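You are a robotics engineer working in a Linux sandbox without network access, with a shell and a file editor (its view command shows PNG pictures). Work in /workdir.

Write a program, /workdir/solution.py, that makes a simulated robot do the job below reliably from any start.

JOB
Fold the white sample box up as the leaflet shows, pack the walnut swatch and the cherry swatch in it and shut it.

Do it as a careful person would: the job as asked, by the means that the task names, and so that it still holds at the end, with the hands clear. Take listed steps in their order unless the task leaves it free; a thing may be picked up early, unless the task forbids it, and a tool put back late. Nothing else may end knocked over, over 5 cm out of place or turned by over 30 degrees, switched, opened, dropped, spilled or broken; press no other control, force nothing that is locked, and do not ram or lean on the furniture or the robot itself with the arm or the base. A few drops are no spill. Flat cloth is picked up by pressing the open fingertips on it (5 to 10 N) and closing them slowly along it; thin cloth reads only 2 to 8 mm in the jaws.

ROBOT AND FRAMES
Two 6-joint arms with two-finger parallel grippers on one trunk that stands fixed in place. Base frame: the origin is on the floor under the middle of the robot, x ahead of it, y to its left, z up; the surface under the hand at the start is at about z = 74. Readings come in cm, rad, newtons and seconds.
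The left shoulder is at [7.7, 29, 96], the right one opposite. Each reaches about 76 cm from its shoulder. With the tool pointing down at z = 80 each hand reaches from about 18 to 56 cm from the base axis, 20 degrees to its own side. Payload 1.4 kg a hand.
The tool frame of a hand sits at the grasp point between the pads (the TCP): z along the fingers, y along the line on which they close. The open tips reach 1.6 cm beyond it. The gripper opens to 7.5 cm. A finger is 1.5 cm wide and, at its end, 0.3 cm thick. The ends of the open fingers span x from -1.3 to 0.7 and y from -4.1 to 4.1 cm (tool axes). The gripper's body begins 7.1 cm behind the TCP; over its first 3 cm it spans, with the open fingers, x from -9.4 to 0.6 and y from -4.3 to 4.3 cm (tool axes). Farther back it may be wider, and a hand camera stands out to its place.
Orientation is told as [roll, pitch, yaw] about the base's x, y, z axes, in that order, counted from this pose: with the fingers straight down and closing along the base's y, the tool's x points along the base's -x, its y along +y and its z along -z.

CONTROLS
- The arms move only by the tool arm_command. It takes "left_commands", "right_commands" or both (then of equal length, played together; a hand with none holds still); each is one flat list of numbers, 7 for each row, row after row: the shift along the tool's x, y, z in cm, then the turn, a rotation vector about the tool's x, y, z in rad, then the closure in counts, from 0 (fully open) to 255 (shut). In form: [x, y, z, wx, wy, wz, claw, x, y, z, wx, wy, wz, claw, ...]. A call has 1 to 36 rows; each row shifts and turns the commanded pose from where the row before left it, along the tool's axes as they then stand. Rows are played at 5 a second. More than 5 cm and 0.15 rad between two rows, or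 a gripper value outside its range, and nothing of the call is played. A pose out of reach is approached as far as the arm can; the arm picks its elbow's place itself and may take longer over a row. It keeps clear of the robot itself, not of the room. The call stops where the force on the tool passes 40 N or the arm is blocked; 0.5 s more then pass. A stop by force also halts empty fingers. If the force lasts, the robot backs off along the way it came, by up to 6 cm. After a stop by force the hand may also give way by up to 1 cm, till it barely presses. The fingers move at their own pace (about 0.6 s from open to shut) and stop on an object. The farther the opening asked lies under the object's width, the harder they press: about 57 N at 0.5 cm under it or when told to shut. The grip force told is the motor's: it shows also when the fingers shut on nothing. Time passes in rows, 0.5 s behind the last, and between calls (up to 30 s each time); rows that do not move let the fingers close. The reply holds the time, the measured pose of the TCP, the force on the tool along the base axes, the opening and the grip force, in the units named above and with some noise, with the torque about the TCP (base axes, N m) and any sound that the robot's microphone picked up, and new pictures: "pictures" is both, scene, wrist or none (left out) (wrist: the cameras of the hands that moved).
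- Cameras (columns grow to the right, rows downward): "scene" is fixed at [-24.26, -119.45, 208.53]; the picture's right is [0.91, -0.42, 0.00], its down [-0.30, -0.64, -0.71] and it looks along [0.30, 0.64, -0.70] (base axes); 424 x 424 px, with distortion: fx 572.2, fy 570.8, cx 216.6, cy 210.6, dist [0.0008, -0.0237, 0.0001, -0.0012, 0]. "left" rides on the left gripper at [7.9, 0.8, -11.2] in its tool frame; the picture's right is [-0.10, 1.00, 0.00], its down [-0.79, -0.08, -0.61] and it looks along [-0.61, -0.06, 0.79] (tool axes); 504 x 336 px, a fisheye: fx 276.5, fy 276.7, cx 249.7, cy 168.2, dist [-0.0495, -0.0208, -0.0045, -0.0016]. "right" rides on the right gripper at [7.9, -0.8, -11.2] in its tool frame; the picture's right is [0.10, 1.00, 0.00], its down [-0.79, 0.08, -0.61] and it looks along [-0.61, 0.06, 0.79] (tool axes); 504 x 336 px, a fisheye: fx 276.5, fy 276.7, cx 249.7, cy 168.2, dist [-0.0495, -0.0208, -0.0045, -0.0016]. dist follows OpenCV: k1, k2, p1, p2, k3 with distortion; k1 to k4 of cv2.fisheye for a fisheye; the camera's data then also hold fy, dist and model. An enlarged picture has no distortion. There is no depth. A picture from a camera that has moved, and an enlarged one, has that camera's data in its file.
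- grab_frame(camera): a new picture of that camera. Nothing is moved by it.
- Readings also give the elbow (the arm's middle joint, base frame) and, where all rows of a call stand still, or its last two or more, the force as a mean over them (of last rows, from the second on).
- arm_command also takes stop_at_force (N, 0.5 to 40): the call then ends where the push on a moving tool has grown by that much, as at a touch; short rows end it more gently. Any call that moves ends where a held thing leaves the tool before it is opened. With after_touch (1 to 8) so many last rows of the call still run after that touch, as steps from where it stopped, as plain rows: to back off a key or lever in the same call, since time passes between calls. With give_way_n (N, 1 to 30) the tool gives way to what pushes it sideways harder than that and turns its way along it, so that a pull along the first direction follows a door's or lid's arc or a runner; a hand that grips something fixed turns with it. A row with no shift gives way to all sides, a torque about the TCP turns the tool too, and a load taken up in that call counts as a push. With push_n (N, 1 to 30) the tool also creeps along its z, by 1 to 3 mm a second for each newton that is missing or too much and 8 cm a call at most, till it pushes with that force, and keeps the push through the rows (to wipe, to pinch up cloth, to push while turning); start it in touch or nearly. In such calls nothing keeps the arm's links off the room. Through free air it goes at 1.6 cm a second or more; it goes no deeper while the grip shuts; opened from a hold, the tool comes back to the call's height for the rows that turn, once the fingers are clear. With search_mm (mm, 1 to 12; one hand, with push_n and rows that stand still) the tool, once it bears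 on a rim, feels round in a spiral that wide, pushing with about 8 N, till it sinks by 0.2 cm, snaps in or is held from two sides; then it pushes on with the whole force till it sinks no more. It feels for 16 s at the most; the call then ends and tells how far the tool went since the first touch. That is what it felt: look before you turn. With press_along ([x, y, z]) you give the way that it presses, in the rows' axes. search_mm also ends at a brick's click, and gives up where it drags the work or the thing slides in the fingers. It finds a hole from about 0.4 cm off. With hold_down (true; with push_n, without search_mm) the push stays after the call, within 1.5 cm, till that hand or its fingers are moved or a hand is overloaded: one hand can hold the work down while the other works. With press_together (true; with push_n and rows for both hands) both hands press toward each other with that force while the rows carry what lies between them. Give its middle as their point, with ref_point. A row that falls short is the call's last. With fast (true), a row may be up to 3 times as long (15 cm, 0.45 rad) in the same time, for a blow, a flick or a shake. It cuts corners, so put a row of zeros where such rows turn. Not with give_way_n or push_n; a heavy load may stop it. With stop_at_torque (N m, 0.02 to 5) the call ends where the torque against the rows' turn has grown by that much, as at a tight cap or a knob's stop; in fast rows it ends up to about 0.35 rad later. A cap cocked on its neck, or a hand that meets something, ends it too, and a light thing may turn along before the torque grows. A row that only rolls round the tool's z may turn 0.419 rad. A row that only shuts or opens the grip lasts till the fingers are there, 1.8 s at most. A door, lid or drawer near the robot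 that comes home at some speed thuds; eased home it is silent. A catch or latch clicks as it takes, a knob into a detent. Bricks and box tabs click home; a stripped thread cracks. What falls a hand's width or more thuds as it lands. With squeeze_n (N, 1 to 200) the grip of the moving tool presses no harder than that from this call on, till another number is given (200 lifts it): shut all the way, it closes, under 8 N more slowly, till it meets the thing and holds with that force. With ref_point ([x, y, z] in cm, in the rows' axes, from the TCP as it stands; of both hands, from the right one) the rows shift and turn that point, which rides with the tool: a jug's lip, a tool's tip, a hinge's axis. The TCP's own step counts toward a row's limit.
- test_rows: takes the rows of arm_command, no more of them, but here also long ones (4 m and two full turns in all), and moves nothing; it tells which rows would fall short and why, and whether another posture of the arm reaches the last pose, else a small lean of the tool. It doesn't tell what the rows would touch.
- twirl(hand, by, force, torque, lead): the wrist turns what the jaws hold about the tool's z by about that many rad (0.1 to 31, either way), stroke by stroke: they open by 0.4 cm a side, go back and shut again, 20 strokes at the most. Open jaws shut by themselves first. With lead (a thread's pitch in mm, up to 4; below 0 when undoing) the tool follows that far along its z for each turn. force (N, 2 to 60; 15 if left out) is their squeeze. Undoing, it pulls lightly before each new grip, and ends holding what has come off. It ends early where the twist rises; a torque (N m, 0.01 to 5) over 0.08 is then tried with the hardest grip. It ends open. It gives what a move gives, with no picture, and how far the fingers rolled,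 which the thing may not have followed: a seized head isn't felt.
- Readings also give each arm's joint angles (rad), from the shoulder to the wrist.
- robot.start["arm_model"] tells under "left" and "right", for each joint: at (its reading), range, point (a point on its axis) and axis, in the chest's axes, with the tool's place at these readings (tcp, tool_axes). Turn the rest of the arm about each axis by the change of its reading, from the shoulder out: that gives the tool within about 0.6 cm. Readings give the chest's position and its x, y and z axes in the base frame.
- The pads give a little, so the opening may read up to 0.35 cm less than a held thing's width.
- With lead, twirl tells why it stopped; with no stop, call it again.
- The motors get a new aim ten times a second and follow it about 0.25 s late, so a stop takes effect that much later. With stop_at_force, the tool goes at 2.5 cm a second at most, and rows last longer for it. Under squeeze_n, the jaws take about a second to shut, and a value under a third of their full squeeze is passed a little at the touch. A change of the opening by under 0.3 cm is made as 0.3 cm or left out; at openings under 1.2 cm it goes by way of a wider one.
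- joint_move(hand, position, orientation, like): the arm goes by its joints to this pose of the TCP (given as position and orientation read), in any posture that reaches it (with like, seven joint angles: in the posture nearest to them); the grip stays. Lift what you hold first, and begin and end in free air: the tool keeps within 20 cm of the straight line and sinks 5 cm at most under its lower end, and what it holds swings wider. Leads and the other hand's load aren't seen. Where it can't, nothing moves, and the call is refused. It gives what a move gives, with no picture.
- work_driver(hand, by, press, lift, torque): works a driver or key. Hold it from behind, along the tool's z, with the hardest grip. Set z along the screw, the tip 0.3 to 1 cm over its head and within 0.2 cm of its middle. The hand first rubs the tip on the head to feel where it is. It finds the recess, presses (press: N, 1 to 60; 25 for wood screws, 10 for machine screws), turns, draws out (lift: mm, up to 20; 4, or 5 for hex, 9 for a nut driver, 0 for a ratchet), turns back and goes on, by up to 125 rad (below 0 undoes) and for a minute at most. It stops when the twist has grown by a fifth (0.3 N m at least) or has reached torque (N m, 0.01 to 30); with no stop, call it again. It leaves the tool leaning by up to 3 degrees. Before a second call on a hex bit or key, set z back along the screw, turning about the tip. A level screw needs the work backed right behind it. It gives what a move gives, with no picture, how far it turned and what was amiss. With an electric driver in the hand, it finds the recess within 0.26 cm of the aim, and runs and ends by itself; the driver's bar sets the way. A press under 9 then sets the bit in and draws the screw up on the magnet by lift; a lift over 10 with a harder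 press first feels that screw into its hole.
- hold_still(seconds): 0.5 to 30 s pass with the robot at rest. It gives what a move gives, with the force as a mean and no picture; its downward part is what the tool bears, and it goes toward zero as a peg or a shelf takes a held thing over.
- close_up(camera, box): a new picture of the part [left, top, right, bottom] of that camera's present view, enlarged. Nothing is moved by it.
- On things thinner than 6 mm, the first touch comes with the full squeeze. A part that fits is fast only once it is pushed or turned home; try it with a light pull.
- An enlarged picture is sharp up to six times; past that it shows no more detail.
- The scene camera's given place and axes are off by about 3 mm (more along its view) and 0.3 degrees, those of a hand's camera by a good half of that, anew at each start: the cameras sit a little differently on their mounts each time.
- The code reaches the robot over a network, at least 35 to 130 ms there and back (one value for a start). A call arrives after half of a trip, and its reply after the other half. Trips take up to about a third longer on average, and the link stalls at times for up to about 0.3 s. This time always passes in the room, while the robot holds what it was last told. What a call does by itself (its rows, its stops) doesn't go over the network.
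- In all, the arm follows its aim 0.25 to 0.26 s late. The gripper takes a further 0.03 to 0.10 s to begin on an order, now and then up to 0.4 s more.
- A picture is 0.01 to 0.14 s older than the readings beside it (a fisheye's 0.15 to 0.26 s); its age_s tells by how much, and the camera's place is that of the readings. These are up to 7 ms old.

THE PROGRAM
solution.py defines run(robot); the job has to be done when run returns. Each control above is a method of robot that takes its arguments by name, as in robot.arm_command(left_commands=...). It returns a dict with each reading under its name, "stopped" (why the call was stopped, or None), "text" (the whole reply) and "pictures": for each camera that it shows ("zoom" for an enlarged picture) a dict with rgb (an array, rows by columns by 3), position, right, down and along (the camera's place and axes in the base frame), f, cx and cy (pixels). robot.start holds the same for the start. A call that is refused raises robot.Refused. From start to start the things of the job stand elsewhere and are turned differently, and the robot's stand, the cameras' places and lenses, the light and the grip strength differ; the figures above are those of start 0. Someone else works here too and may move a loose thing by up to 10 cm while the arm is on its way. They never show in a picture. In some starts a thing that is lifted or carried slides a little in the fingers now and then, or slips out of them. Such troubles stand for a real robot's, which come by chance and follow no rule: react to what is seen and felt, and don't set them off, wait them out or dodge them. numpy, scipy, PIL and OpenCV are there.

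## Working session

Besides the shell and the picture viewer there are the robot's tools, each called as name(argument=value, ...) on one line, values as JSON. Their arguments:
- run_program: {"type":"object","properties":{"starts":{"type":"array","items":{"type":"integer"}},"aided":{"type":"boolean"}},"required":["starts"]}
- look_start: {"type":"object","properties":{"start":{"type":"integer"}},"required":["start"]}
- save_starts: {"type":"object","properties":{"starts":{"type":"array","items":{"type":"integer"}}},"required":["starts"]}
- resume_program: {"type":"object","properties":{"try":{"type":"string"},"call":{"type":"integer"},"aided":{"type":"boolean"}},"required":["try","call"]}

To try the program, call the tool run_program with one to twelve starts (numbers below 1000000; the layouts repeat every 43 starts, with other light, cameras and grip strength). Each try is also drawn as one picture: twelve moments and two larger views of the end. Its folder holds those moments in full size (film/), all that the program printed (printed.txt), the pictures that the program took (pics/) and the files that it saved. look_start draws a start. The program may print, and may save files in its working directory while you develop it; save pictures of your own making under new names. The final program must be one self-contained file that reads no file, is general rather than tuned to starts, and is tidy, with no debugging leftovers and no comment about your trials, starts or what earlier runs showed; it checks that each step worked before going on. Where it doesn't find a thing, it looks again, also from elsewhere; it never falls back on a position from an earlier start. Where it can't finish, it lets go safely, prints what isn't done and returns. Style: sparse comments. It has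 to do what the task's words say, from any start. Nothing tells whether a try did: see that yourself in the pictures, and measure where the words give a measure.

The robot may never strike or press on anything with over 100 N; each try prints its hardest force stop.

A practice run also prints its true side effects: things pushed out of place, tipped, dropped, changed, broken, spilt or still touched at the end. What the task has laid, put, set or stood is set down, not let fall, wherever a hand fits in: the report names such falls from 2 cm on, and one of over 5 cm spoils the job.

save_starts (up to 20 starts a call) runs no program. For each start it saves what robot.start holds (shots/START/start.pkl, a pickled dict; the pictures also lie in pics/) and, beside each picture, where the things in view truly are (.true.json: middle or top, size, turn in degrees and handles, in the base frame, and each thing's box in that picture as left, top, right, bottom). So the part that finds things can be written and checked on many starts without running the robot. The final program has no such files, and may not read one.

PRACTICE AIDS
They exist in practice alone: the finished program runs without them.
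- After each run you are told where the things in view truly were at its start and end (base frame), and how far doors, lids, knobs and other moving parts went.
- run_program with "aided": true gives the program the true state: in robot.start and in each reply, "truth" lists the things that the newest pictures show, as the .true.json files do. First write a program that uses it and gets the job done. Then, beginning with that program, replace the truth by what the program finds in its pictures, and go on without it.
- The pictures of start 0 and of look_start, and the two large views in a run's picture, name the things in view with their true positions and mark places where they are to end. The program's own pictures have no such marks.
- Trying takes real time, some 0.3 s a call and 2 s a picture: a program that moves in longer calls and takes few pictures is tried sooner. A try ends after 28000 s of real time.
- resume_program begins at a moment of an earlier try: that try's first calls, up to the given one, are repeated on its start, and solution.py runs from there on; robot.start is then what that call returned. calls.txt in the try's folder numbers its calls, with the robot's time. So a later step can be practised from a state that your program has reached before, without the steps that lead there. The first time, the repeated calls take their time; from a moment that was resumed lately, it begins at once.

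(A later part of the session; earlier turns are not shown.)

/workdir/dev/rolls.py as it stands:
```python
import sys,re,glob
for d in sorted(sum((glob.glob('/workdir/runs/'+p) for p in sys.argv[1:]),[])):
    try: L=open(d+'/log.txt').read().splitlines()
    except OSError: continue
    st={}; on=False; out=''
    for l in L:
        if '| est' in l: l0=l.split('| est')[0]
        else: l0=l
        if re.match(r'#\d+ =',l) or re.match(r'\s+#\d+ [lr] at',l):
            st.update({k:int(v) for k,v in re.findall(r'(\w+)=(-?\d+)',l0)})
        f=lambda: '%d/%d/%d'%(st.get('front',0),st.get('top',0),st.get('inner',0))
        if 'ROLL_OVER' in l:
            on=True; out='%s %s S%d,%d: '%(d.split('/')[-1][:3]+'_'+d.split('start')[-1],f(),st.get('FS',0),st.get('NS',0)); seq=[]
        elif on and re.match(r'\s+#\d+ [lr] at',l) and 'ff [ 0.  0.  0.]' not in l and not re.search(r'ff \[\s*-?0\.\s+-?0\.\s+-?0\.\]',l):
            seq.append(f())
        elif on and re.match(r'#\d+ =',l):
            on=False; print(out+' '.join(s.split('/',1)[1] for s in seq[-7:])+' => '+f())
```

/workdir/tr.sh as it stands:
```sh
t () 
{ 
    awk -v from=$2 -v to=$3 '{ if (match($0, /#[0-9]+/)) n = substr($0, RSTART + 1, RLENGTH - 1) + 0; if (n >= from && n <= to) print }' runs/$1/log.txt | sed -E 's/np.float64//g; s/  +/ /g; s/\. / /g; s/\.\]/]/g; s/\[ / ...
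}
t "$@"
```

```bash
cd /workdir && ls runs | tail -8; bash tr.sh 079_start44 467 560 170 | head -80
```

```text
077_start55
077_start56
077_start58
077_start59
077_start86
078_start44
079_start44
080_start44
#467 RUN x: right (0, -1, 0) merit 1.50 help (('base', 0, 5.5), 25, 0.0, 315, 35, -90)
 #469 look l 159/21 err(-0.3 0.1 1) NFE=85/89 inner=62/69 top=45/34 FFE=84/88
 #470 l at [-0.1 5.5 1 ] lag [0.3 -0.3 0 ] F [0 -2 -2] ff [0 0 0] w0.0 NS=88 inner=69 top=34 front=52 FS=86 (40.8, 10.0, 0.0)
 #471 l at [0.4 5.2 1 ] lag [-0.1 0 0 ] F [0 -1 -0] ff [0 0 0] w0.0 (40.8, 10.0, 0.0)
 #474 look r 216/21 err(-0.1 0.1 1) NFE=85/89 inner=62/69 top=45/34 FFE=84/88
 #475 r at [0 -5.3 3.2] lag [0 0.1 0.3] F [0 0 -1] ff [0 0 0] w7.5 (40.8, 10.0, 0.0)
 #476 r at [-0.4 -8.5 3 ] lag [0.4 0.9 0.5] F [1 -1 2] ff [0 -1 0] w7.5 inner=64 top=30 front=42 (40.8, 10.0, 0.0)
 #477 r at [-0.2 -11.1 3.4] lag [0.2 0.9 0.1] F [0 0 1] ff [0 -2 0] w7.5 inner=55 top=23 front=31 (40.8, 10.0, 0.0)
 #478 r at [-0.3 -12.9 2.9] lag [0.3 0.3 0.4] F [1 -2 2] ff [0 -3 0] w7.5 inner=46 top=15 front=24 (40.8, 10.0, 0.0)
 #479 r at [0 -15.4 2.3] lag [0 0.4 0.5] F [0 -3 1] ff [0 -4 -2] w7.5 inner=35 top=8 front=4 (40.8, 9.9, 0.0)
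 #480 r at [0 -16.6 1.2] lag [0 0.3 0.5] F [0 -2 -0] ff [0 -3 -4] w7.5 inner=25 top=0 front=0 (40.8, 9.9, 0.0)
 #481 r at [0 -16.7 -0.1] lag [0 0 0.5] F [-1 1 -6] ff [0 0 -9] w7.5 inner=3 top=-3 (40.8, 9.9, 0.0)
 >> #481 flat w7.49 at [0 -20.45 -0.08] front 0.3 top -3.1 inner 2.7 ears 89 88 sides 88 86 clicks 0 F [0.4 -0.6 5.7]
 >> #482 up w7.49 at [0.06 -22.7 8.24] front 14.9 top 13.6 inner 25.6 ears 89 88 sides 88 86 clicks 0 F [-0.1 0.9 -0.4]
 #487 NARROW front [13 11 31] true [15 14 26] eye [-7 -23 25] 755/103 750/103 747/108 443/166*
 #491 NARROW front [18 6 25] true [15 14 26] eye [-13 -1 24] 514/34 512/36 514/35 505/74*
#491 = t=796 front=15 top=14 inner=26 FS=86 FFE=88 FBE=90 NS=88 NFE=89 NBE=89 (40.8, 9.9, 74.1, 0.0, 0) | est err(-0.3 0.2 1) top=6/14
#491 CARRY_OVER front wall: right (0, -1, 14) merit 1.46 help (('base', 0, 5.5), 25, 0.0, 315, 35, -90)
 #493 look l 218/26 err(-0.2 0.3 1) top=7/14 front=18/15
 #494 l at [-0.2 5.4 0.8] lag [0.1 0.1 0.2] F [0 -1 -1] ff [0 0 0] w0.0 inner=26 top=14 front=15 (40.8, 9.9, 0.0)
 #497 look r 284/41 err(-0.0 0.3 1) top=7/14 front=18/15
 #498 r at [0 -16.7 4.2] lag [0 0 -0.2] F [0 1 -1] ff [0 0 0] w4.4 (40.8, 9.9, 0.0)
 #499 r at [-0.2 -16.8 3.8] lag [0.2 0 0.2] F [0 0 -0] ff [0 0 0] w4.4 (40.8, 9.9, 0.0)
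 #500 r at [-0.1 -16.8 4 ] lag [0.1 0 0.1] F [0 0 2] ff [0 0 0] w4.4 (40.8, 9.9, 0.0)
 #502 r at [0.3 -13 5.3] lag [-0.3 -0.9 -0.1] F [-1 0 1] ff [0 3 -2] w4.4 inner=38 top=24 front=26 (40.8, 9.9, 0.0)
 #503 r at [0 -12.5 5.7] lag [0 -0.6 0.1] F [0 0 2] ff [0 3 -2] w4.4 front=30 (40.8, 9.9, 0.0)
 #504 r at [0 -11.7 6.3] lag [0 -0.3 0.1] F [-1 0 1] ff [0 2 -1] w4.4 front=37 (40.8, 9.9, 0.0)
 #505 r at [0 -10.4 6.7] lag [0 0 0.2] F [0 1 -1] ff [0 2 -2] w4.4 inner=45 top=29 front=42 (40.8, 9.9, 0.0)
 #506 r at [0 -9.1 6.4] lag [0 0.6 0.6] F [0 1 -2] ff [0 1 -2] w4.4 inner=53 top=35 front=46 (40.8, 9.9, 0.0)
 #507 r at [-0.1 -7.5 6.1] lag [0.1 0.8 0.7] F [0 1 -1] ff [0 1 -2] w4.4 inner=58 top=40 front=55 (40.8, 9.9, 0.0)
 #508 r at [-1.2 -4.7 4.9] lag [1.2 -1.1 1.2] F [0 1 -1] ff [0 4 -6] w4.4 inner=41 top=24 front=26 (40.8, 9.9, 0.0)
 #509 r at [-0.5 -6.5 4.4] lag [0.5 1 0.7] F [0 0 -1] ff [0 1 -7] w4.4 (40.8, 9.9, 0.0)
 #510 r at [-1.6 -8.2 1.5] lag [1.6 2.7 2.7] F [0 0 -1] ff [0 -2 -7] w4.4 (40.8, 9.9, 0.0)
 #516 NARROW front [22 46 23] true [26 24 40] eye [-13 -16 25] 943/99 947/103 847/147* 807/134*
#516 = t=828 front=26 top=24 inner=40 FS=86 FFE=88 FBE=90 NS=88 NFE=89 NBE=89 (40.8, 9.9, 74.1, 0.0, 0) | est err(-0.2 0.2 1) inner=23/40 top=46/24 front=22/26
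#516 CARRY_OVER front wall: right (0, -1, 14) merit 1.48 help (('base', 0, 5.5), 25, 0.0, 315, 35, -90)
 #518 look l 171/68 err(-0.2 0.3 1) inner=23/40 top=46/24 front=22/26
 #519 l at [-0.3 5.8 0.8] lag [0.4 -0.3 0.2] F [0 -2 -2] ff [0 0 0] w0.0 inner=40 (40.8, 9.9, 0.0)
 #520 l at [0.3 5.4 1 ] lag [-0.2 0 0 ] F [0 -1 0] ff [0 0 0] w0.0 (40.8, 9.9, 0.0)
 #523 look r 347/49 err(0.0 0.2 1) inner=23/40 top=46/24 front=22/26
 #524 r at [-0.5 -14.2 4.7] lag [0.5 0.2 0.4] F [0 0 0] ff [0 0 0] w4.5 (40.8, 9.9, 0.0)
 #525 r at [0.2 -13.8 5.3] lag [-0.2 -0.2 -0.2] F [0 0 2] ff [0 0 0] w4.5 (40.8, 9.9, 0.0)
 #526 r at [0.3 -14.1 5.3] lag [-0.3 0 -0.2] F [0 0 -0] ff [0 0 0] w4.5 (40.8, 9.9, 0.0)
 #527 r at [-0.1 -14.1 5.1] lag [0.1 0.1 0 ] F [0 0 -2] ff [0 0 0] w4.5 (40.8, 9.9, 0.0)
 #529 r at [-0.2 -12.3 3.9] lag [0.2 0.6 0.9] F [0 2 -3] ff [0 1 -3] w4.5 inner=46 top=29 front=24 (40.8, 9.9, 0.0)
 #530 r at [-0.2 -11.7 4.3] lag [0.2 0.6 0.9] F [-1 0 2] ff [0 1 -3] w4.5 inner=48 top=32 front=30 (40.8, 9.9, 0.0)
 #531 r at [-0.2 -10.4 5.2] lag [0.2 0.2 0.4] F [-1 0 2] ff [0 1 -2] w4.5 front=46 (40.8, 9.9, 0.0)
 #532 r at [-0.2 -9.6 5.6] lag [0.2 0.8 0.4] F [0 2 -2] ff [0 0 -3] w4.5 top=33 front=51 (40.8, 9.9, 0.0)
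 #533 r at [-0.2 -8.1 5.5] lag [0.2 0.9 0.4] F [0 2 -3] ff [0 0 -3] w4.5 inner=55 top=40 front=62 (40.8, 9.9, 0.0)
 #534 r at [-0.2 -6.7 5.2] lag [0.2 1 0.3] F [0 2 -4] ff [0 -1 -2] w4.5 inner=62 top=47 front=69 (40.8, 9.9, 0.0)
 #535 r at [-1 -3.5 6.2] lag [1 -2.3 0 ] F [0 1 -0] ff [0 4 -6] w4.5 inner=41 top=24 front=27 (40.8, 9.9, 0.0)
 #536 r at [-1.1 -7.1 3.1] lag [1.1 1.7 2.1] F [0 0 -1] ff [0 1 -7] w4.5 (40.8, 9.9, 0.0)
 #537 r at [-1 -7.4 3 ] lag [1 2 1.3] F [0 -1 -0] ff [0 -1 -7] w4.5 (40.8, 9.9, 0.0)
 #543 NARROW front [24 46 23] true [27 24 40] eye [-13 -16 25] 984/78 982/82 980/81 977/84
 #546 NARROW front [24 46 24] true [27 24 40] eye [8 -22 25] 922/124 930/127 835/113 827/122
#546 = t=870 front=27 top=24 inner=40 FS=86 FFE=88 FBE=90 NS=88 NFE=89 NBE=88 (40.8, 9.9, 74.1, 0.0, 0) | est err(0.0 0.0 2) inner=24/40 top=46/24
#546 CARRY_OVER front wall: right (2.2, -1, 28) merit 1.50 help (('base', 0, 5.5), 25, 0.0, 315, 35, -90)
 #548 look l 169/69 err(-0.2 0.3 1) inner=24/40 top=45/24
 #549 l at [0 5.4 0.8] lag [0.2 -0.2 0.2] F [0 -1 -2] ff [0 0 0] w0.0 (40.8, 9.9, 0.0)
 #552 look r 309/37 err(-0.0 0.2 1) inner=24/40 top=45/24 front=24/27
 #553 r at [1.7 -14.2 4.7] lag [0.5 0.2 0.5] F [0 0 -1] ff [0 0 0] w4.5 (40.8, 9.9, 0.0)
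 #554 r at [2.2 -13.8 5.3] lag [0 -0.1 -0.1] F [-1 -1 2] ff [0 0 0] w4.5 (40.8, 9.9, 0.0)
 #556 r at [1.8 -12.6 3.8] lag [0.4 1 1.1] F [-1 1 -1] ff [0 1 -3] w4.5 inner=43 top=27 front=24 (40.8, 9.9, 0.0)
 #557 r at [1.9 -11.9 4.3] lag [0.3 0.9 1 ] F [-2 0 3] ff [0 1 -3] w4.5 inner=46 top=30 front=31 (40.8, 9.9, 0.0)
 #558 r at [1.8 -10.5 5.3] lag [0.4 0.5 0.4] F [-1 0 3] ff [0 1 -2] w4.5 front=46 (40.8, 9.9, 0.0)
 #559 r at [1.9 -9.6 5.6] lag [0.3 0.9 0.4] F [1 2 -2] ff [0 0 -3] w4.5 inner=48 top=34 front=53 (40.8, 9.9, 0.0)
 #560 r at [2 -8.1 5.4] lag [0.2 0.9 0.5] F [1 2 -3] ff [0 0 -3] w4.5 inner=57 top=43 front=61 (40.8, 9.9, 0.0)
```

```bash
cd /workdir && python3 - '076_*' '077_*' < dev/rolls.py; grep -n "RAISE\|CARRY_OVER front" runs/077_start45/log.txt | head; cat src/65_tasks.py
```

```text
076_39 48/29/16 S85,86: 60/29 70/34 80/34 96/30 98/47 98/52 98/52 => 90/76/102
076_46 49/33/15 S88,88: 68/27 79/30 89/29 96/29 98/45 98/51 98/51 => 90/77/102
076_48 48/43/15 S87,90: 82/25 86/29 86/29 96/30 98/42 98/54 97/61 => 90/78/101
076_54 50/32/14 S85,91: 64/26 81/29 87/26 96/26 98/42 98/46 98/46 => 90/77/102
076_57 48/47/15 S89,90: 83/21 90/24 96/25 96/35 97/47 97/56 96/52 => 90/78/101
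076_62 51/30/14 S84,89: 59/27 76/30 88/28 94/30 98/43 98/53 98/53 => 90/76/103
076_64 51/35/14 S86,91: 70/26 82/27 93/27 97/30 97/48 97/52 97/52 => 90/77/102
076_67 50/30/15 S89,85: 63/29 82/31 88/28 97/32 97/45 97/50 97/50 => 90/77/102
076_71 50/37/14 S88,90: 72/24 88/26 95/26 97/32 97/48 97/53 97/53 => 90/80/99
076_73 48/38/16 S88,90: 70/24 82/28 88/28 96/32 98/43 98/52 98/52 => 90/77/102
076_81 51/34/15 S86,86: 66/27 78/30 83/30 91/32 98/43 98/52 97/52 => 90/80/99
077_44 51/28/14 S83,83: 56/29 59/33 57/54 73/60 80/66 80/66 80/66 => 52/44/62
077_44 52/44/62 S86,88: 44/62 44/62 34/89 6/118 27/114 43/100 43/100 => 52/34/69
077_44 52/34/69 S86,88: 34/69 34/69 34/94 12/117 46/97 46/98 46/98 => 52/34/70
077_44 50/34/70 S86,88: 34/70 34/70 45/90 45/93 48/94 44/102 44/102 => 52/34/71
077_44 52/34/71 S86,88: 34/71 34/71 34/71 34/71 34/71 34/71 34/71 => 52/34/71
077_44 52/34/71 S86,88: 34/71 34/71 43/86 43/97 48/95 48/99 48/99 => 52/34/71
077_44 52/34/71 S86,88: 34/71 34/71 43/87 44/91 49/94 47/100 47/100 => 52/34/71
077_45 48/35/16 S87,92: 69/27 78/29 86/29 94/29 98/41 98/53 98/53 => 90/77/102
077_47 48/41/16 S88,86: 76/26 81/28 86/28 95/29 97/44 97/51 97/51 => 90/79/100
077_49 49/36/15 S89,87: 70/25 81/28 90/28 97/30 98/43 98/52 98/52 => 90/77/102
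077_50 49/30/15 S83,90: 61/28 78/31 90/28 97/31 97/42 97/55 58/81 => 51/39/70
077_50 51/39/70 S83,90: 39/68 39/68 54/82 55/83 59/84 59/89 59/89 => 52/48/68
077_50 52/48/68 S86,90: 46/66 46/66 54/82 54/84 59/84 59/88 59/88 => 52/48/68
077_50 51/48/68 S85,90: 46/65 46/65 24/94 53/92 54/90 54/95 52/95 => 52/43/70
077_50 52/43/70 S83,90: 40/67 40/67 50/86 50/88 54/90 54/93 54/93 => 52/43/70
077_50 52/43/70 S83,90: 39/67 39/67 22/95 -3/120 43/99 42/101 42/106 => 52/27/71
077_50 52/27/71 S83,90: 27/71 27/71 19/99 0/122 39/104 42/104 42/103 => 52/27/71
077_51 50/31/15 S86,85: 62/28 73/31 81/31 90/32 98/41 97/52 97/52 => 90/78/101
077_53 48/40/14 S89,87: 74/23 81/26 90/27 96/32 96/46 96/56 95/53 => 90/77/102
077_55 50/33/14 S89,85: 64/26 73/27 85/27 93/29 98/42 97/54 97/54 => 90/77/102
077_56 47/32/15 S90,86: 66/27 74/29 85/29 94/31 98/41 98/54 97/54 => 90/79/100
077_58 50/31/14 S85,91: 62/26 79/28 89/27 97/29 98/44 98/52 98/52 => 90/76/102
077_59 47/37/17 S87,88: 75/30 79/31 83/31 89/33 98/43 98/52 98/52 => 90/79/100
077_86 48/33/16 S86,86: 66/28 76/31 86/31 96/31 98/49 98/51 98/51 => 90/79/100
275:#382 CARRY_OVER front wall: right (0, -1, 0) merit 1.50 help (('base', 0, 5.5), 25, 0.0, 270, 35, -90)
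# Tasks: each stroke with the ways in which it may be done

ALONG = {'inner': (-2.4, -1.2, 0, 1.2, 2.4), 'side': (-5.5, -3, 0, 3, 5.5), 'wing': (19.3, 21, 22.8, 24.5),
         'tuck': (-5.5, -3, 0, 3, 5.5)}
PITCHES = (-28, -14, 0, 14, 28)
FRONT, LID = ['front', 'top', 'inner'], ['back', 'lid', 'tuck']
SIDES, WINGS = ['far side', 'near side'], ['near wing', 'far wing']
EARS = ['near back ear', 'far back ear', 'near front ear', 'far front ear']


def upright(spot, force, width, yaw, lean, towards):
    return 0.5 * np.cos(rad(lean))


def pressing(shape, spots, force):
    """A hand holds the card down with both fingertips."""
    ways = product(spots, range(0, 360, 30), (-40, *PITCHES))
    task = Task(shape, press, [(spot, force, OPEN, yaw, pitch, yaw) for spot, yaw, pitch in ways], liking=upright)
    task.room -= 0.7
    return task


def leaning(shape, spots, force, towards):
    """A hand holds the card down with shut fingers while it leans out of the other one's way."""
    ways = product(spots, [force], [0.0], range(0, 360, 45), (20, 35), (towards - 35, towards, towards + 35))
    return Task(shape, press, ways, liking=upright)


def nipping(shape, name):
    along = ALONG[name.split()[-1]]
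    return Task(shape, nip, product([name], along, (1, -1), PITCHES), [name],
                lambda name, at, body, pitch: -abs(pitch) / 40 - abs(at - np.mean(along)) / 50)


def sweeping(shape, name, limit):
    kind, out = name.split()[-1], WAY[NAMES.index(name), 0]
    spots, force = {'side': ([('base', out * u, v) for u in (-5, -1.5) for v in (-6, -3, 0, 3, 6)], 25),
                    'wing': ([('lid', out * u, v) for u in (-5, -1.5) for v in (17, 19.5, 22, 25)], 20),
                    'tuck': ([('lid', u, v) for u in (-4.5, 0, 4.5) for v in (16, 18)], 20)}[kind]
    ways = product([name], [limit], ALONG[kind], (1, -1), PITCHES, ((12, 12), (12, 32), (24, 24)))
    return Task(shape, sweep, ways, [name], lambda *way: -abs(way[4]) / 50 - way[5][0] / 200, pressing(shape, spots, force))


def turning_in(shape, name):
    end, side = WAY[NAMES.index(name), 1], BLANK[name][0]
    ways = [(name, 1, lean) for lean in (5, 15, 24)] + [(name, -1, lean) for lean in (26, 30, 34)]
    return Task(shape, fold_ear, ways, [name, side], lambda name, body, lean: 0.2 * body - abs(lean - 20) / 100,
                pressing(shape, [('base', u, -end * v) for u in (-4, 0, 4) for v in (2, 6, 10)], 16))


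def fronting(shape, stroke, *details):
    return Task(shape, stroke, product((-2.2, 0, 2.2), (1, -1), PITCHES, *zip(details)), FRONT + EARS[2:],
                lambda along, body, pitch, *_: -abs(pitch) / 60 - abs(along) / 20,
                leaning(shape, [('base', 0, v) for v in (3, 5.5)], 25, -90))


def in_base(shape):
    return leaning(shape, [('base', u, v) for u in (-4, 0, 4) for v in (-2, 1.5)], 14, 90)


def lifting(shape):
    return Task(shape, lift_lid, product(WINGS, (1, -1), (0, 8, 16)), WINGS, helper=in_base(shape))


def swinging(shape, home):
    helper = in_base(shape)
    if home:
        helper = Task(shape.folded({'back': 90, 'lid': 62}), tuck_in, product((-3, 0, 3), (1, -1), PITCHES), FRONT + LID,
                      lambda along, body, pitch: -abs(pitch) / 40 - abs(along) / 10, nearest=5)
    return Task(shape, swing_lid, product((-3, 0, 3), range(-90, 91, 30), (48, 55), [home]), LID,
                lambda along, yaw, lean, home: lean / 50 - abs(along) / 20, helper)


def locking(shape):
    return Task(shape, lock_front, product((-2.2, 0, 2.2), (1, -1), PITCHES), FRONT + EARS[2:],
                lambda along, body, pitch: -abs(pitch - 10) / 40 - abs(along) / 10)


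def closing(shape):
    return Task(shape, press_lid, product((-3, 0, 3), (1, -1), PITCHES), FRONT + LID,
                lambda along, body, pitch: -abs(pitch) / 40 - abs(along) / 10)


def carrying(shape, swatch, goals):
    """Goals are (pose, height of the floor, height of the approach), the best first."""
    leans = [(0, 0), *product((12, 24, 36), [0]), (12, 180), (24, 180), *product((10,), (-90, 90)),
             *product((18,), (-135, -45, 45, 135))]

    def liking(swatch, goal, body, flip, along, lean):
        rank = [goal is other for other in goals].index(True)
        return -lean[0] / 40 - abs(lean[0] * np.sin(rad(lean[1]))) / 15 - abs(along) / 5 - rank / 20
    return Task(shape, carry, product([swatch], goals, (0, 180), (0, 180), (0, -2.5, 2.5), leans), liking=liking)
```

```bash
cd /workdir && grep -n "ROLL_OVER" runs/077_start44/log.txt runs/077_start50/log.txt runs/075_start11/log.txt runs/071_start19/log.txt | cut -c1-110 | head -30; python3 - '075_*' '071_*' < dev/rolls.py | cut -c1-100 | awk '!seen[$1]++'
```

```text
runs/077_start44/log.txt:294:#394 ROLL_OVER front wall: right (0, -1, 0) merit 1.09 help (('base', 0, 5.5), 25
runs/077_start44/log.txt:317:#435 ROLL_OVER front wall: right (0, -1, 14) merit 1.22 help (('base', 0, 5.5), 2
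runs/077_start44/log.txt:336:#467 ROLL_OVER front wall: right (2.2, -1, 14) merit 1.38 help (('base', 0, 5.5),
runs/077_start44/log.txt:364:#511 ROLL_OVER front wall: right (0, -1, 14) merit 1.06 help (('base', 0, 5.5), 2
runs/077_start44/log.txt:382:#542 ROLL_OVER front wall: right (0, -1, 14) merit 1.18 help (('base', 0, 5.5), 2
runs/077_start44/log.txt:399:#566 ROLL_OVER front wall: right (0, -1, 14) merit 1.09 help (('base', 0, 5.5), 2
runs/077_start44/log.txt:417:#597 ROLL_OVER front wall: right (0, -1, 14) merit 1.20 help (('base', 0, 5.5), 2
runs/077_start50/log.txt:248:#339 ROLL_OVER front wall: right (0, -1, 0) merit 1.18 help (('base', 0, 5.5), 25
runs/077_start50/log.txt:268:#375 ROLL_OVER front wall: right (0, -1, 0) merit 1.18 help (('base', 0, 5.5), 25
runs/077_start50/log.txt:288:#408 ROLL_OVER front wall: right (0, -1, 0) merit 1.18 help (('base', 0, 5.5), 25
runs/077_start50/log.txt:316:#449 ROLL_OVER front wall: right (-2.2, -1, 0) merit 0.81 help (('base', 0, 5.5),
runs/077_start50/log.txt:337:#486 ROLL_OVER front wall: right (0, -1, 0) merit 1.18 help (('base', 0, 5.5), 25
runs/077_start50/log.txt:357:#519 ROLL_OVER front wall: right (-2.2, -1, 14) merit 0.93 help (('base', 0, 5.5)
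runs/077_start50/log.txt:378:#558 ROLL_OVER front wall: right (0, -1, 0) merit 1.18 help (('base', 0, 5.5), 25
runs/075_start11/log.txt:321:#436 ROLL_OVER front wall: right (0, -1, 0) merit 1.22 help (('base', 0, 5.5), 25
runs/075_start11/log.txt:338:#462 ROLL_OVER front wall: right (2.2, -1, 0) merit 1.01 help (('base', 0, 5.5), 
runs/075_start11/log.txt:356:#493 ROLL_OVER front wall: right (-2.2, -1, 0) merit 1.15 help (('base', 0, 5.5),
runs/075_start11/log.txt:386:#537 ROLL_OVER front wall: right (0, -1, 14) merit 1.15 help (('base', 0, 5.5), 2
runs/075_start11/log.txt:405:#567 ROLL_OVER front wall: right (2.2, -1, 0) merit 1.00 help (('base', 0, 5.5), 
runs/075_start11/log.txt:424:#598 ROLL_OVER front wall: right (0, -1, 28) merit 1.11 help (('base', 0, 5.5), 2
runs/075_start11/log.txt:442:#626 ROLL_OVER front wall: right (2.2, -1, 14) merit 1.12 help (('base', 0, 5.5),
runs/071_start19/log.txt:299:#389 ROLL_OVER front wall: right (0, -1, 0) merit 0.97 help (('base', 0, 5.5), 25
runs/071_start19/log.txt:317:#418 ROLL_OVER front wall: right (0, -1, 0) merit 0.98 help (('base', 0, 5.5), 25
071_18 47/34/16 S85,88: 72/31 79/33 84/33 89/35 76/66 78/72 78/72 => 90/72/107
071_19 49/37/14 S88,88: 79/27 83/28 86/28 81/40 97/46 97/52 97/52 => 52/52/63
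071_20 50/29/14 S83,87: 61/29 71/31 84/31 96/28 98/46 98/54 96/54 => 90/78/100
071_21 48/31/14 S88,86: 70/29 78/29 86/30 93/30 97/46 97/52 97/52 => 90/76/103
071_22 47/42/16 S88,89: 80/26 86/28 83/34 85/38 98/46 98/53 98/53 => 90/81/98
071_23 51/38/13 S88,88: 82/27 84/30 84/32 97/30 97/50 97/50 97/51 => 90/80/99
071_25 48/42/14 S89,89: 82/23 87/25 92/25 97/35 97/48 97/52 97/52 => 90/77/102
071_26 51/32/16 S91,85: 71/32 85/32 90/30 95/35 98/47 98/55 97/51 => 90/77/102
071_27 49/49/14 S92,91: 87/23 85/28 82/33 91/40 97/54 97/51 97/51 => 90/79/100
071_28 49/33/16 S86,88: 70/30 74/32 81/32 93/34 97/46 97/52 97/52 => 90/77/102
071_29 51/30/15 S85,89: 68/30 77/30 84/32 92/32 98/48 98/54 97/51 => 90/77/102
075_11 50/30/15 S84,90: 36/16 47/22 65/30 76/32 85/32 94/32 98/47 => 52/56/26
075_3 48/34/14 S88,92: 34/14 34/14 34/14 34/14 34/14 36/24 31/13 => 48/21/12
075_30 48/44/15 S89,90: 46/15 51/15 68/15 74/15 89/17 91/17 91/17 => 18/50/15
075_31 48/38/15 S90,89: 80/27 86/27 90/27 97/32 97/45 97/55 97/55 => 90/78/101
075_32 51/36/14 S87,89: 72/27 88/27 93/27 97/31 97/48 97/53 97/53 => 90/79/100
075_33 51/27/18 S84,89: 59/36 71/37 80/37 90/37 98/47 98/53 97/53 => 90/80/99
075_34 50/36/14 S88,89: 77/27 88/28 90/28 97/28 97/49 97/50 97/50 => 90/78/101
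075_35 51/37/14 S90,88: 76/27 87/28 91/26 96/32 98/45 98/53 98/53 => 90/78/101
075_36 48/37/15 S89,89: 78/28 83/30 83/33 92/33 98/43 98/52 98/52 => 90/76/103
075_37 51/36/15 S88,92: 76/29 84/30 88/30 97/32 97/44 97/55 97/52 => 90/78/101
075_38 51/33/14 S85,86: 33/14 33/14 33/14 30/13 32/14 40/17 34/13 => 51/33/14
075_9 48/38/18 S89,88: 74/29 81/31 84/31 90/33 98/46 98/52 98/52 => 90/78/101
```

```bash
cd /workdir && bash tr.sh 077_start44 394 412 170 | head -24; echo; bash tr.sh 077_start50 339 375 170 | head -24; echo; bash tr.sh 077_start55 0 9999 170 | grep -A19 "ROLL_OVER" | head -22
```

```text
 #394 NARROW front [50 31 14] true [51 28 14] eye [-13 -16 25] 929/185 526/340* 528/363*
#394 = t=640 front=51 top=28 inner=14 FS=83 FFE=88 FBE=90 NS=83 NFE=89 NBE=89 (40.8, 9.9, 74.1, 0.0, 0) | est err(-0.2 0.2 1) NFE=85/89 FS=87/83 FFE=84/88
#394 ROLL_OVER front wall: right (0, -1, 0) merit 1.09 help (('base', 0, 5.5), 25, 0.0, 270, 35, -90)
 #396 look l 200/81 err(-0.3 -0.0 1) NFE=85/89 FS=87/83 FFE=84/88
 #397 l at [-0.1 5.8 0.8] lag [0.2 0 0.2] F [0 -1 -1] ff [0 0 0] w0.0 NFE=89 inner=14 top=28 front=51 FFE=88 (40.8, 9.9, 0.0)
 #400 look r 243/37 err(-0.2 0.1 1) NFE=85/89 FS=87/83 FFE=84/88
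 #401 r at [-0.4 -13 6.5] lag [0.4 0.2 0.2] F [0 0 0] ff [0 0 0] w6.0 (40.8, 9.9, 0.0)
 #402 r at [0.3 -12.7 6.9] lag [-0.3 -0.1 -0.2] F [0 0 0] ff [0 0 0] w6.0 (40.8, 9.9, 0.0)
 #403 r at [-0.2 -12.8 6.5] lag [0.2 0 0.2] F [0 0 1] ff [0 0 0] w6.0 (40.8, 9.9, 0.0)
 #404 r at [0.2 -12.8 7 ] lag [-0.2 -0.1 -0.3] F [0 0 1] ff [0 0 0] w6.0 (40.8, 9.9, 0.0)
 #405 r at [0.4 -8.6 7.3] lag [-0.4 -0.1 0.1] F [-1 1 -1] ff [0 1 -1] w6.0 inner=15 top=33 front=69 (40.8, 9.9, 0.0)
 #406 r at [0.3 -5.6 6.4] lag [-0.3 0.2 0.3] F [-1 1 -3] ff [0 1 -3] w6.0 NFE=93 inner=18 top=40 front=90 FFE=93 (40.8, 9.9, 0.0)
 #407 r at [0.3 -5.1 5.1] lag [-0.3 1 0.1] F [-1 2 -7] ff [0 0 -5] w5.7 NFE=98 inner=29 top=56 front=91 FFE=98 (40.8, 9.9, 0.0)
 #408 r at [0.3 -4.8 4.9] lag [-0.3 0.6 -0.8] F [-1 4 -10] ff [0 0 -5] w4.5 inner=33 top=59 FS=84 (40.8, 9.9, 0.0)
 #409 r at [0.2 -3.8 3.7] lag [-0.2 -0.8 -0.6] F [0 3 -8] ff [0 1 -5] w4.3 NFE=96 NS=86 inner=54 top=57 FS=86 FFE=96 (40.8, 9.9, 0.0)
 !! #410 arm_command stopped in row 1 (right hand): the held thing left the tool; the commanded pose is now the measured one
 !! #412 arm_command stopped in row 2 (right hand): the held thing left the tool; the commanded pose is now the measured one

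 #339 NARROW front [50 32 14] true [49 30 15] eye [-10 -20 25] 827/81 660/334* 575/285*
#339 = t=546 front=49 top=30 inner=15 FS=83 FFE=89 FBE=88 NS=90 NFE=90 NBE=87 (41.1, 5.8, 74.1, -17.0, 0) | est err(0.5 -0.1 -1) 
#339 ROLL_OVER front wall: right (0, -1, 0) merit 1.18 help (('base', 0, 5.5), 25, 0.0, 270, 35, -90)
 #341 look l 164/83 err(0.4 -0.1 -1) 
 #342 l at [0.3 5.4 0.9] lag [-0.2 0.2 0.1] F [0 0 -1] ff [0 0 0] w0.0 NFE=90 front=49 top=30 inner=15 FS=83 FFE=89 (41.1, 5.8, -17.0)
 #345 look r 271/48 err(0.5 -0.1 -1) 
 #346 r at [-0.2 -13 6.2] lag [0.2 0.2 0.5] F [0 0 1] ff [0 0 0] w6.0 (41.1, 5.8, -17.0)
 #347 r at [0.2 -12.8 6.8] lag [-0.2 0 0 ] F [0 -1 3] ff [0 0 0] w6.0 (41.1, 5.8, -17.0)
 #348 r at [0.2 -12.7 7 ] lag [-0.2 -0.1 -0.3] F [0 0 -0] ff [0 0 0] w6.0 (41.1, 5.8, -17.0)
 #349 r at [0 -12.8 7 ] lag [0 0 -0.3] F [0 1 -2] ff [0 0 0] w6.0 (41.1, 5.8, -17.0)
 #350 r at [0 -8.2 7.3] lag [0 -0.4 0.1] F [0 1 -2] ff [0 1 -1] w6.0 front=70 top=35 (41.1, 5.8, -17.0)
 #351 r at [0 -5.7 6.5] lag [0 0.3 0.2] F [0 1 -3] ff [0 1 -3] w6.0 front=86 top=44 inner=20 (41.1, 5.8, -17.0)
 #352 r at [0 -4.6 5.1] lag [0 0.6 0.1] F [-1 2 -7] ff [0 0 -5] w5.4 front=90 top=61 inner=28 FS=84 FFE=97 (41.1, 5.8, -17.0)
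 #353 r at [-0.1 -4.7 4 ] lag [0.1 0.4 0 ] F [-1 3 -8] ff [0 0 -5] w4.6 NFE=92 top=78 inner=31 FS=88 FFE=95 (41.1, 5.8, -17.0)
 #354 r at [0 -3.8 3.1] lag [0 -0.8 0 ] F [0 1 -6] ff [0 1 -5] w4.2 top=90 inner=28 FS=89 FFE=94 (41.1, 5.8, -17.0)
 #355 r at [0 -4.5 2.8] lag [0 -0.7 -0.4] F [0 2 -5] ff [0 2 -4] w3.4 top=97 inner=31 FFE=92 (41.1, 5.8, -17.0)
 #356 r at [0.1 -8 1.6] lag [-0.1 -0.3 0 ] F [0 1 -11] ff [0 2 -9] w3.4 NFE=91 inner=42 (41.1, 5.8, -17.0)
 #357 r at [0.1 -8.3 0.1] lag [-0.1 0 0.2] F [0 1 -13] ff [0 2 -12] w3.3 inner=55 FFE=90 (41.1, 5.8, -17.0)
 #358 r at [0 -7.9 0.1] lag [0 -0.4 0.4] F [0 1 1] ff [0 2 0] w3.7 NFE=89 front=85 top=58 inner=81 FFE=89 (41.1, 5.8, -17.0)
 #371 NARROW front [52 50 63] true [51 39 70] eye [-8 -8 28] 715/14 702/14 675/17 690/125
 #375 NARROW front [50 49 63] true [51 39 70] eye [4 7 25] 370/26 370/31 369/64 365/30
#375 = t=606 front=51 top=39 inner=70 FS=83 FFE=88 FBE=88 NS=90 NFE=89 NBE=87 (40.5, 5.1, 74.1, -17.0, 0) | est err(0.4 -0.2 -1) top=49/39 inner=63/70
#375 ROLL_OVER front wall: right (0, -1, 0) merit 1.18 help (('base', 0, 5.5), 25, 0.0, 270, 35, -90)

#457 ROLL_OVER front wall: right (2.2, -1, 14) merit 1.50 help (('base', 0, 5.5), 25, 0.0, 315, 35, -90)
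 #459 look l 173/77 err(-0.3 1.1 2) 
 #460 l at [-0.4 6 0.8] lag [0.5 -0.4 0.2] F [0 -1 -2] ff [0 0 0] w0.0 front=50 top=33 NFE=88 inner=14 FFE=89 (39.0, 4.5, -1.0)
 #461 l at [0.7 5.4 1.5] lag [-0.7 0.3 -0.5] F [0 -1 -2] ff [0 0 0] w0.0 (39.0, 4.5, -1.0)
 #462 l at [-0.2 5.6 0.9] lag [0.2 0 0.1] F [0 -1 -3] ff [0 0 0] w0.0 (39.0, 4.5, -1.0)
 #465 look r 214/23 err(-0.2 1.2 2) 
 #466 r at [2 -12.5 7 ] lag [0.2 -0.1 -0.1] F [0 1 -1] ff [0 0 0] w6.0 (39.0, 4.5, -1.0)
 #467 r at [2.1 -12.6 6.7] lag [0.1 0.1 0.2] F [0 0 1] ff [0 0 0] w6.0 (39.0, 4.5, -1.0)
 #468 r at [2.1 -12.6 6.7] lag [0.1 0 0.2] F [0 -1 3] ff [0 0 0] w6.0 (39.0, 4.5, -1.0)
 #469 r at [2.5 -8.3 7.9] lag [-0.3 -0.3 -0.5] F [0 1 -2] ff [0 1 -1] w6.0 front=66 top=37 (39.0, 4.5, -1.0)
 #470 r at [2.4 -5.5 6.8] lag [-0.2 0.1 -0.1] F [0 1 -3] ff [0 1 -3] w6.0 front=82 top=48 inner=19 (39.0, 4.5, -1.0)
 #471 r at [2.4 -4.4 5.2] lag [-0.2 0.3 0.1] F [0 1 -5] ff [0 0 -5] w5.4 front=87 top=64 NFE=91 inner=26 (39.0, 4.5, -1.0)
 #472 r at [2.4 -4.2 4.2] lag [-0.2 0 -0.2] F [0 1 -6] ff [0 0 -5] w4.6 front=91 NS=87 top=73 NFE=96 inner=27 (39.0, 4.5, -1.0)
 #473 r at [2.3 -4 3.4] lag [-0.1 -0.6 -0.2] F [0 0 -5] ff [0 1 -5] w4.2 NS=89 top=85 NFE=94 (39.0, 4.5, -1.0)
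 #474 r at [2.3 -4.4 3.1] lag [-0.1 -0.8 -0.7] F [0 1 -5] ff [0 2 -4] w3.4 front=90 top=93 NFE=92 inner=29 (39.0, 4.5, -1.0)
 #475 r at [2.2 -7.8 1.3] lag [0 -0.5 0.2] F [0 0 -8] ff [0 2 -9] w3.4 NS=90 top=98 inner=42 FFE=90 (39.0, 4.5, -1.0)
 !! #476 arm_command stopped in row 1 (right hand): the force on the tool passed its limit at 40 N (the readings are from after the stop); the commanded pose is now the m
 #478 r at [2 -8.1 -0.1] lag [0.2 -0.2 0.5] F [0 0 -10] ff [0 2 -12] w3.2 top=97 NFE=90 inner=54 (39.0, 4.4, -1.0)
 #479 r at [2 -8.1 -0.2] lag [0.2 -0.2 0.6] F [0 0 4] ff [0 2 0] w3.2 front=88 (39.0, 4.4, -1.0)
 #492 NARROW front [88 79 100] true [90 77 102] eye [-2 -5 29] 243/14 207/146* 194/355* 259/413*
```

```bash
cd /workdir && bash tr.sh 075_start11 436 493 170 | head -40; echo; sh lg4.sh 075_start3 0 9999 | grep -A8 "ROLL_OVER" | head -24;  sh lg4.sh 075_start30 0 9999 | grep -A8 "ROLL_OVER" | head -24
```

```text
 #436 NARROW front [50 32 15] true [50 30 15] eye [-4 -16 29] 1013/85 567/254* 564/283*
#436 = t=718 front=50 top=30 inner=15 FS=84 FFE=90 FBE=90 NS=90 NFE=91 NBE=88 (41.8, 8.6, 74.1, -27.0, 0) | est err(-0.6 -0.0 -1) 
#436 ROLL_OVER front wall: right (0, -1, 0) merit 1.22 help (('base', 0, 5.5), 25, 0.0, 45, 20, -55)
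 #438 look l 290/14 err(-0.6 -0.3 -1) 
 #439 l at [-0.3 5.7 0.8] lag [0.1 0.1 0.2] F [1 -1 -1] ff [0 0 0] w0.0 NFE=91 front=50 top=30 inner=15 FFE=90 (41.8, 8.6, -27.0)
 #442 look r 269/22 err(-0.5 -0.1 -1) 
 #443 r at [-0.3 -13 7.7] lag [0.3 0.3 0.1] F [0 1 -1] ff [0 0 0] w5.9 (41.8, 8.6, -27.0)
 #444 r at [0 -12.6 7.8] lag [0 -0.1 -0.1] F [0 1 -0] ff [0 0 0] w5.9 (41.8, 8.6, -27.0)
 #445 r at [0.5 -7.7 8.1] lag [-0.5 -0.5 0 ] F [0 1 -2] ff [0 1 -1] w5.9 front=72 top=36 inner=16 (41.8, 8.6, -27.0)
 #446 r at [0.5 -4.9 6.8] lag [-0.5 -0.1 0 ] F [-1 1 -4] ff [0 1 -3] w5.9 front=86 top=47 inner=22 (41.8, 8.6, -27.0)
 #447 r at [0.3 -4.2 4.9] lag [-0.3 0.1 0.3] F [-1 0 -5] ff [0 0 -5] w5.5 front=88 top=65 inner=30 FFE=94 (41.8, 8.6, -27.0)
 #448 r at [0.3 -4.1 3.9] lag [-0.3 -0.2 0.1] F [-1 0 -5] ff [0 0 -5] w4.6 front=91 top=76 inner=32 FS=88 (41.8, 8.6, -27.0)
 #449 r at [0.2 -4.1 3.2] lag [-0.2 -0.5 -0.1] F [-1 0 -4] ff [0 1 -5] w4.3 top=85 FS=89 (41.8, 8.6, -27.0)
 #450 r at [0.2 -4.7 2.8] lag [-0.2 -0.6 -0.4] F [-1 2 -5] ff [0 2 -4] w3.6 top=94 FS=90 (41.8, 8.6, -27.0)
 #451 r at [0.2 -8.3 1 ] lag [-0.2 0 0.5] F [0 1 -8] ff [0 2 -9] w3.3 top=98 inner=47 FFE=92 (41.8, 8.6, -27.0)
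 !! #452 arm_command stopped in row 1 (right hand): the force on the tool passed its limit at 40 N (the readings are from after the stop); the commanded pose is now the m
#452 TROUBLE Trouble('an arm was stopped') t=741 front=90 top=97 inner=50 FS=90 FFE=91 FBE=90 NS=90 NFE=91 NBE=88 (41.8, 8.6, 74.2, -28.0, 0)
 #462 NARROW front [54 49 61] true [52 56 26] eye [-5 -16 28] 529/48 89/536* 113/843* 122/890*
#462 = t=756 front=52 top=56 inner=26 FS=85 FFE=89 FBE=89 NS=90 NFE=89 NBE=88 (41.1, 10.2, 74.1, -19.0, 0) | est err(-0.2 -0.6 -1) top=49/56 inner=61/26
#462 ROLL_OVER front wall: right (2.2, -1, 0) merit 1.01 help (('base', 0, 5.5), 25, 0.0, 45, 20, -55)
 #464 look l 185/13 err(-0.6 -0.4 -0) top=49/56 inner=61/26
 #465 l at [0.3 5.5 0.9] lag [0.1 -0.1 0.1] F [1 -1 -2] ff [0 0 0] w0.0 NFE=89 front=52 top=56 inner=26 FS=85 FFE=89 (41.1, 10.2, -19.0)
 #468 look r 189/30 err(-0.6 -0.2 -0) top=49/56 inner=61/26
 #469 r at [2 -12.3 2.9] lag [0.2 0.2 -0.2] F [-1 1 -2] ff [0 0 0] w7.5 (41.1, 10.2, -19.0)
 #470 r at [2.2 -12.1 2.5] lag [0 -0.1 0.2] F [0 1 -0] ff [0 0 0] w7.5 (41.1, 10.2, -19.0)
 #471 r at [2.6 -10 3.1] lag [-0.4 -0.2 -0.2] F [0 1 -2] ff [0 1 1] w7.5 front=59 (41.1, 10.2, -19.0)
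 #472 r at [2.5 -8.9 3.6] lag [-0.3 -0.6 -0.3] F [-1 2 -0] ff [0 2 1] w7.5 front=75 (41.1, 10.2, -19.0)
 #473 r at [2.5 -8.5 3.7] lag [-0.3 -0.4 -0.2] F [-1 3 -1] ff [0 3 0] w7.5 front=82 (41.1, 10.2, -19.0)
 #474 r at [2.5 -7.9 3.7] lag [-0.3 -0.3 -0.2] F [-1 4 -2] ff [0 4 -0] w7.5 NFE=91 front=90 FFE=94 (41.1, 10.2, -19.0)
 #475 r at [2.4 -4.7 4 ] lag [-0.2 0.1 -0.8] F [-1 3 -9] ff [0 1 -5] w4.6 front=73 top=32 inner=84 FFE=87 (41.1, 10.2, -18.0)
 #476 r at [2.4 -4.9 3.7] lag [-0.2 -0.4 -1.3] F [-1 4 -10] ff [0 2 -4] w4.2 front=77 top=0 inner=116 FS=87 (41.1, 10.2, -18.0)
 #477 r at [2.3 -8.4 3.1] lag [-0.1 0.1 -1.5] F [-1 3 -17] ff [0 2 -9] w4.2 front=78 top=3 inner=119 FS=89 FFE=89 (41.1, 10.2, -18.0)
 !! #478 arm_command stopped in row 1 (right hand): the held thing left the tool; the commanded pose is now the measured one
 #480 r at [2.3 -8.2 0.1] lag [-0.1 -0.1 0.2] F [0 2 -15] ff [0 2 -12] w3.3 NFE=90 front=87 top=44 inner=104 (41.0, 10.1, -19.0)
 #481 r at [2.2 -8.3 0.1] lag [0 0 0.4] F [0 2 -1] ff [0 2 0] w3.3 (41.0, 10.1, -19.0)
 #493 NARROW front [49 47 60] true [52 31 67] eye [-2 -5 29] 466/5 484/17 275/94* 346/320*
#493 = t=799 front=52 top=31 inner=67 FS=85 FFE=89 FBE=89 NS=91 NFE=90 NBE=88 (41.0, 10.2, 74.1, -19.0, 0) | est err(-0.3 -0.1 -0) top=47/31 inner=60/67
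#493 ROLL_OVER front wall: right (-2.2, -1, 0) merit 1.15 help (('base', 0, 5.5), 25, 0.0, 45, 20, -55)

#353 ROLL_OVER front wall: right (0, -1, 0) 1.18
 !! #369 stopped in row 1 (right hand): the held thing left the tool; the commanded pose is now the measured o
 !! #372 stopped in row 2 (right hand): the held thing left the tool; the commanded pose is now the measured o
#386 = top=21 (40 8 -17)
#386 ROLL_OVER front wall: right (0, -1, 0) 1.17
 !! #401 stopped in row 1 (right hand): the held thing left the tool; the commanded pose is now the measured o
 !! #402 stopped in row 2 (right hand): the held thing left the tool; the commanded pose is now the measured o
#418 = inner=100 front=90 top=78 (40 8 -17)
#418 LOCK front wall: left (0, -1, 0) 1.50
 !! #430 heard: click, click
#437 = inner=85 top=94 (40 7 -17)
#437 MOVE [ 39.84 7.15 -17.46] -> [43. -6. -0.]
#463 =  (42 -6 -3)
#345 ROLL_OVER front wall: right (-2.2, -1, 0) 0.90
#363 TROUBLE the card does not give way inner=17 front=3 top=92 (39 10 16)
#371 = front=18 top=50 (39 10 16) |top=31/50 inner=38/15
#371 CARRY_OVER front wall: right (0, -1, 0) 1.01
#394 = front=42 (39 10 16) |inner=24/16
#394 ROLL_OVER front wall: right (-2.2, -1, 0) 0.90
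 !! #410 stopped in row 2 (right hand): the held thing left the tool; the commanded pose is now the measured o
#427 = inner=103 front=90 top=76 (39 10 16)
#427 LOCK front wall: left (0, -1, 0) 1.29
#443 =  (39 10 17) |top=88/78 inner=91/101
#443 LOCK front wall: left (-2.2, -1, 0) 1.48
 !! #456 heard: click, click
#463 = inner=84 top=95 (39 9 17)
#463 MOVE [39.59 9.39 17.31] -> [47. -2. 15.]
```

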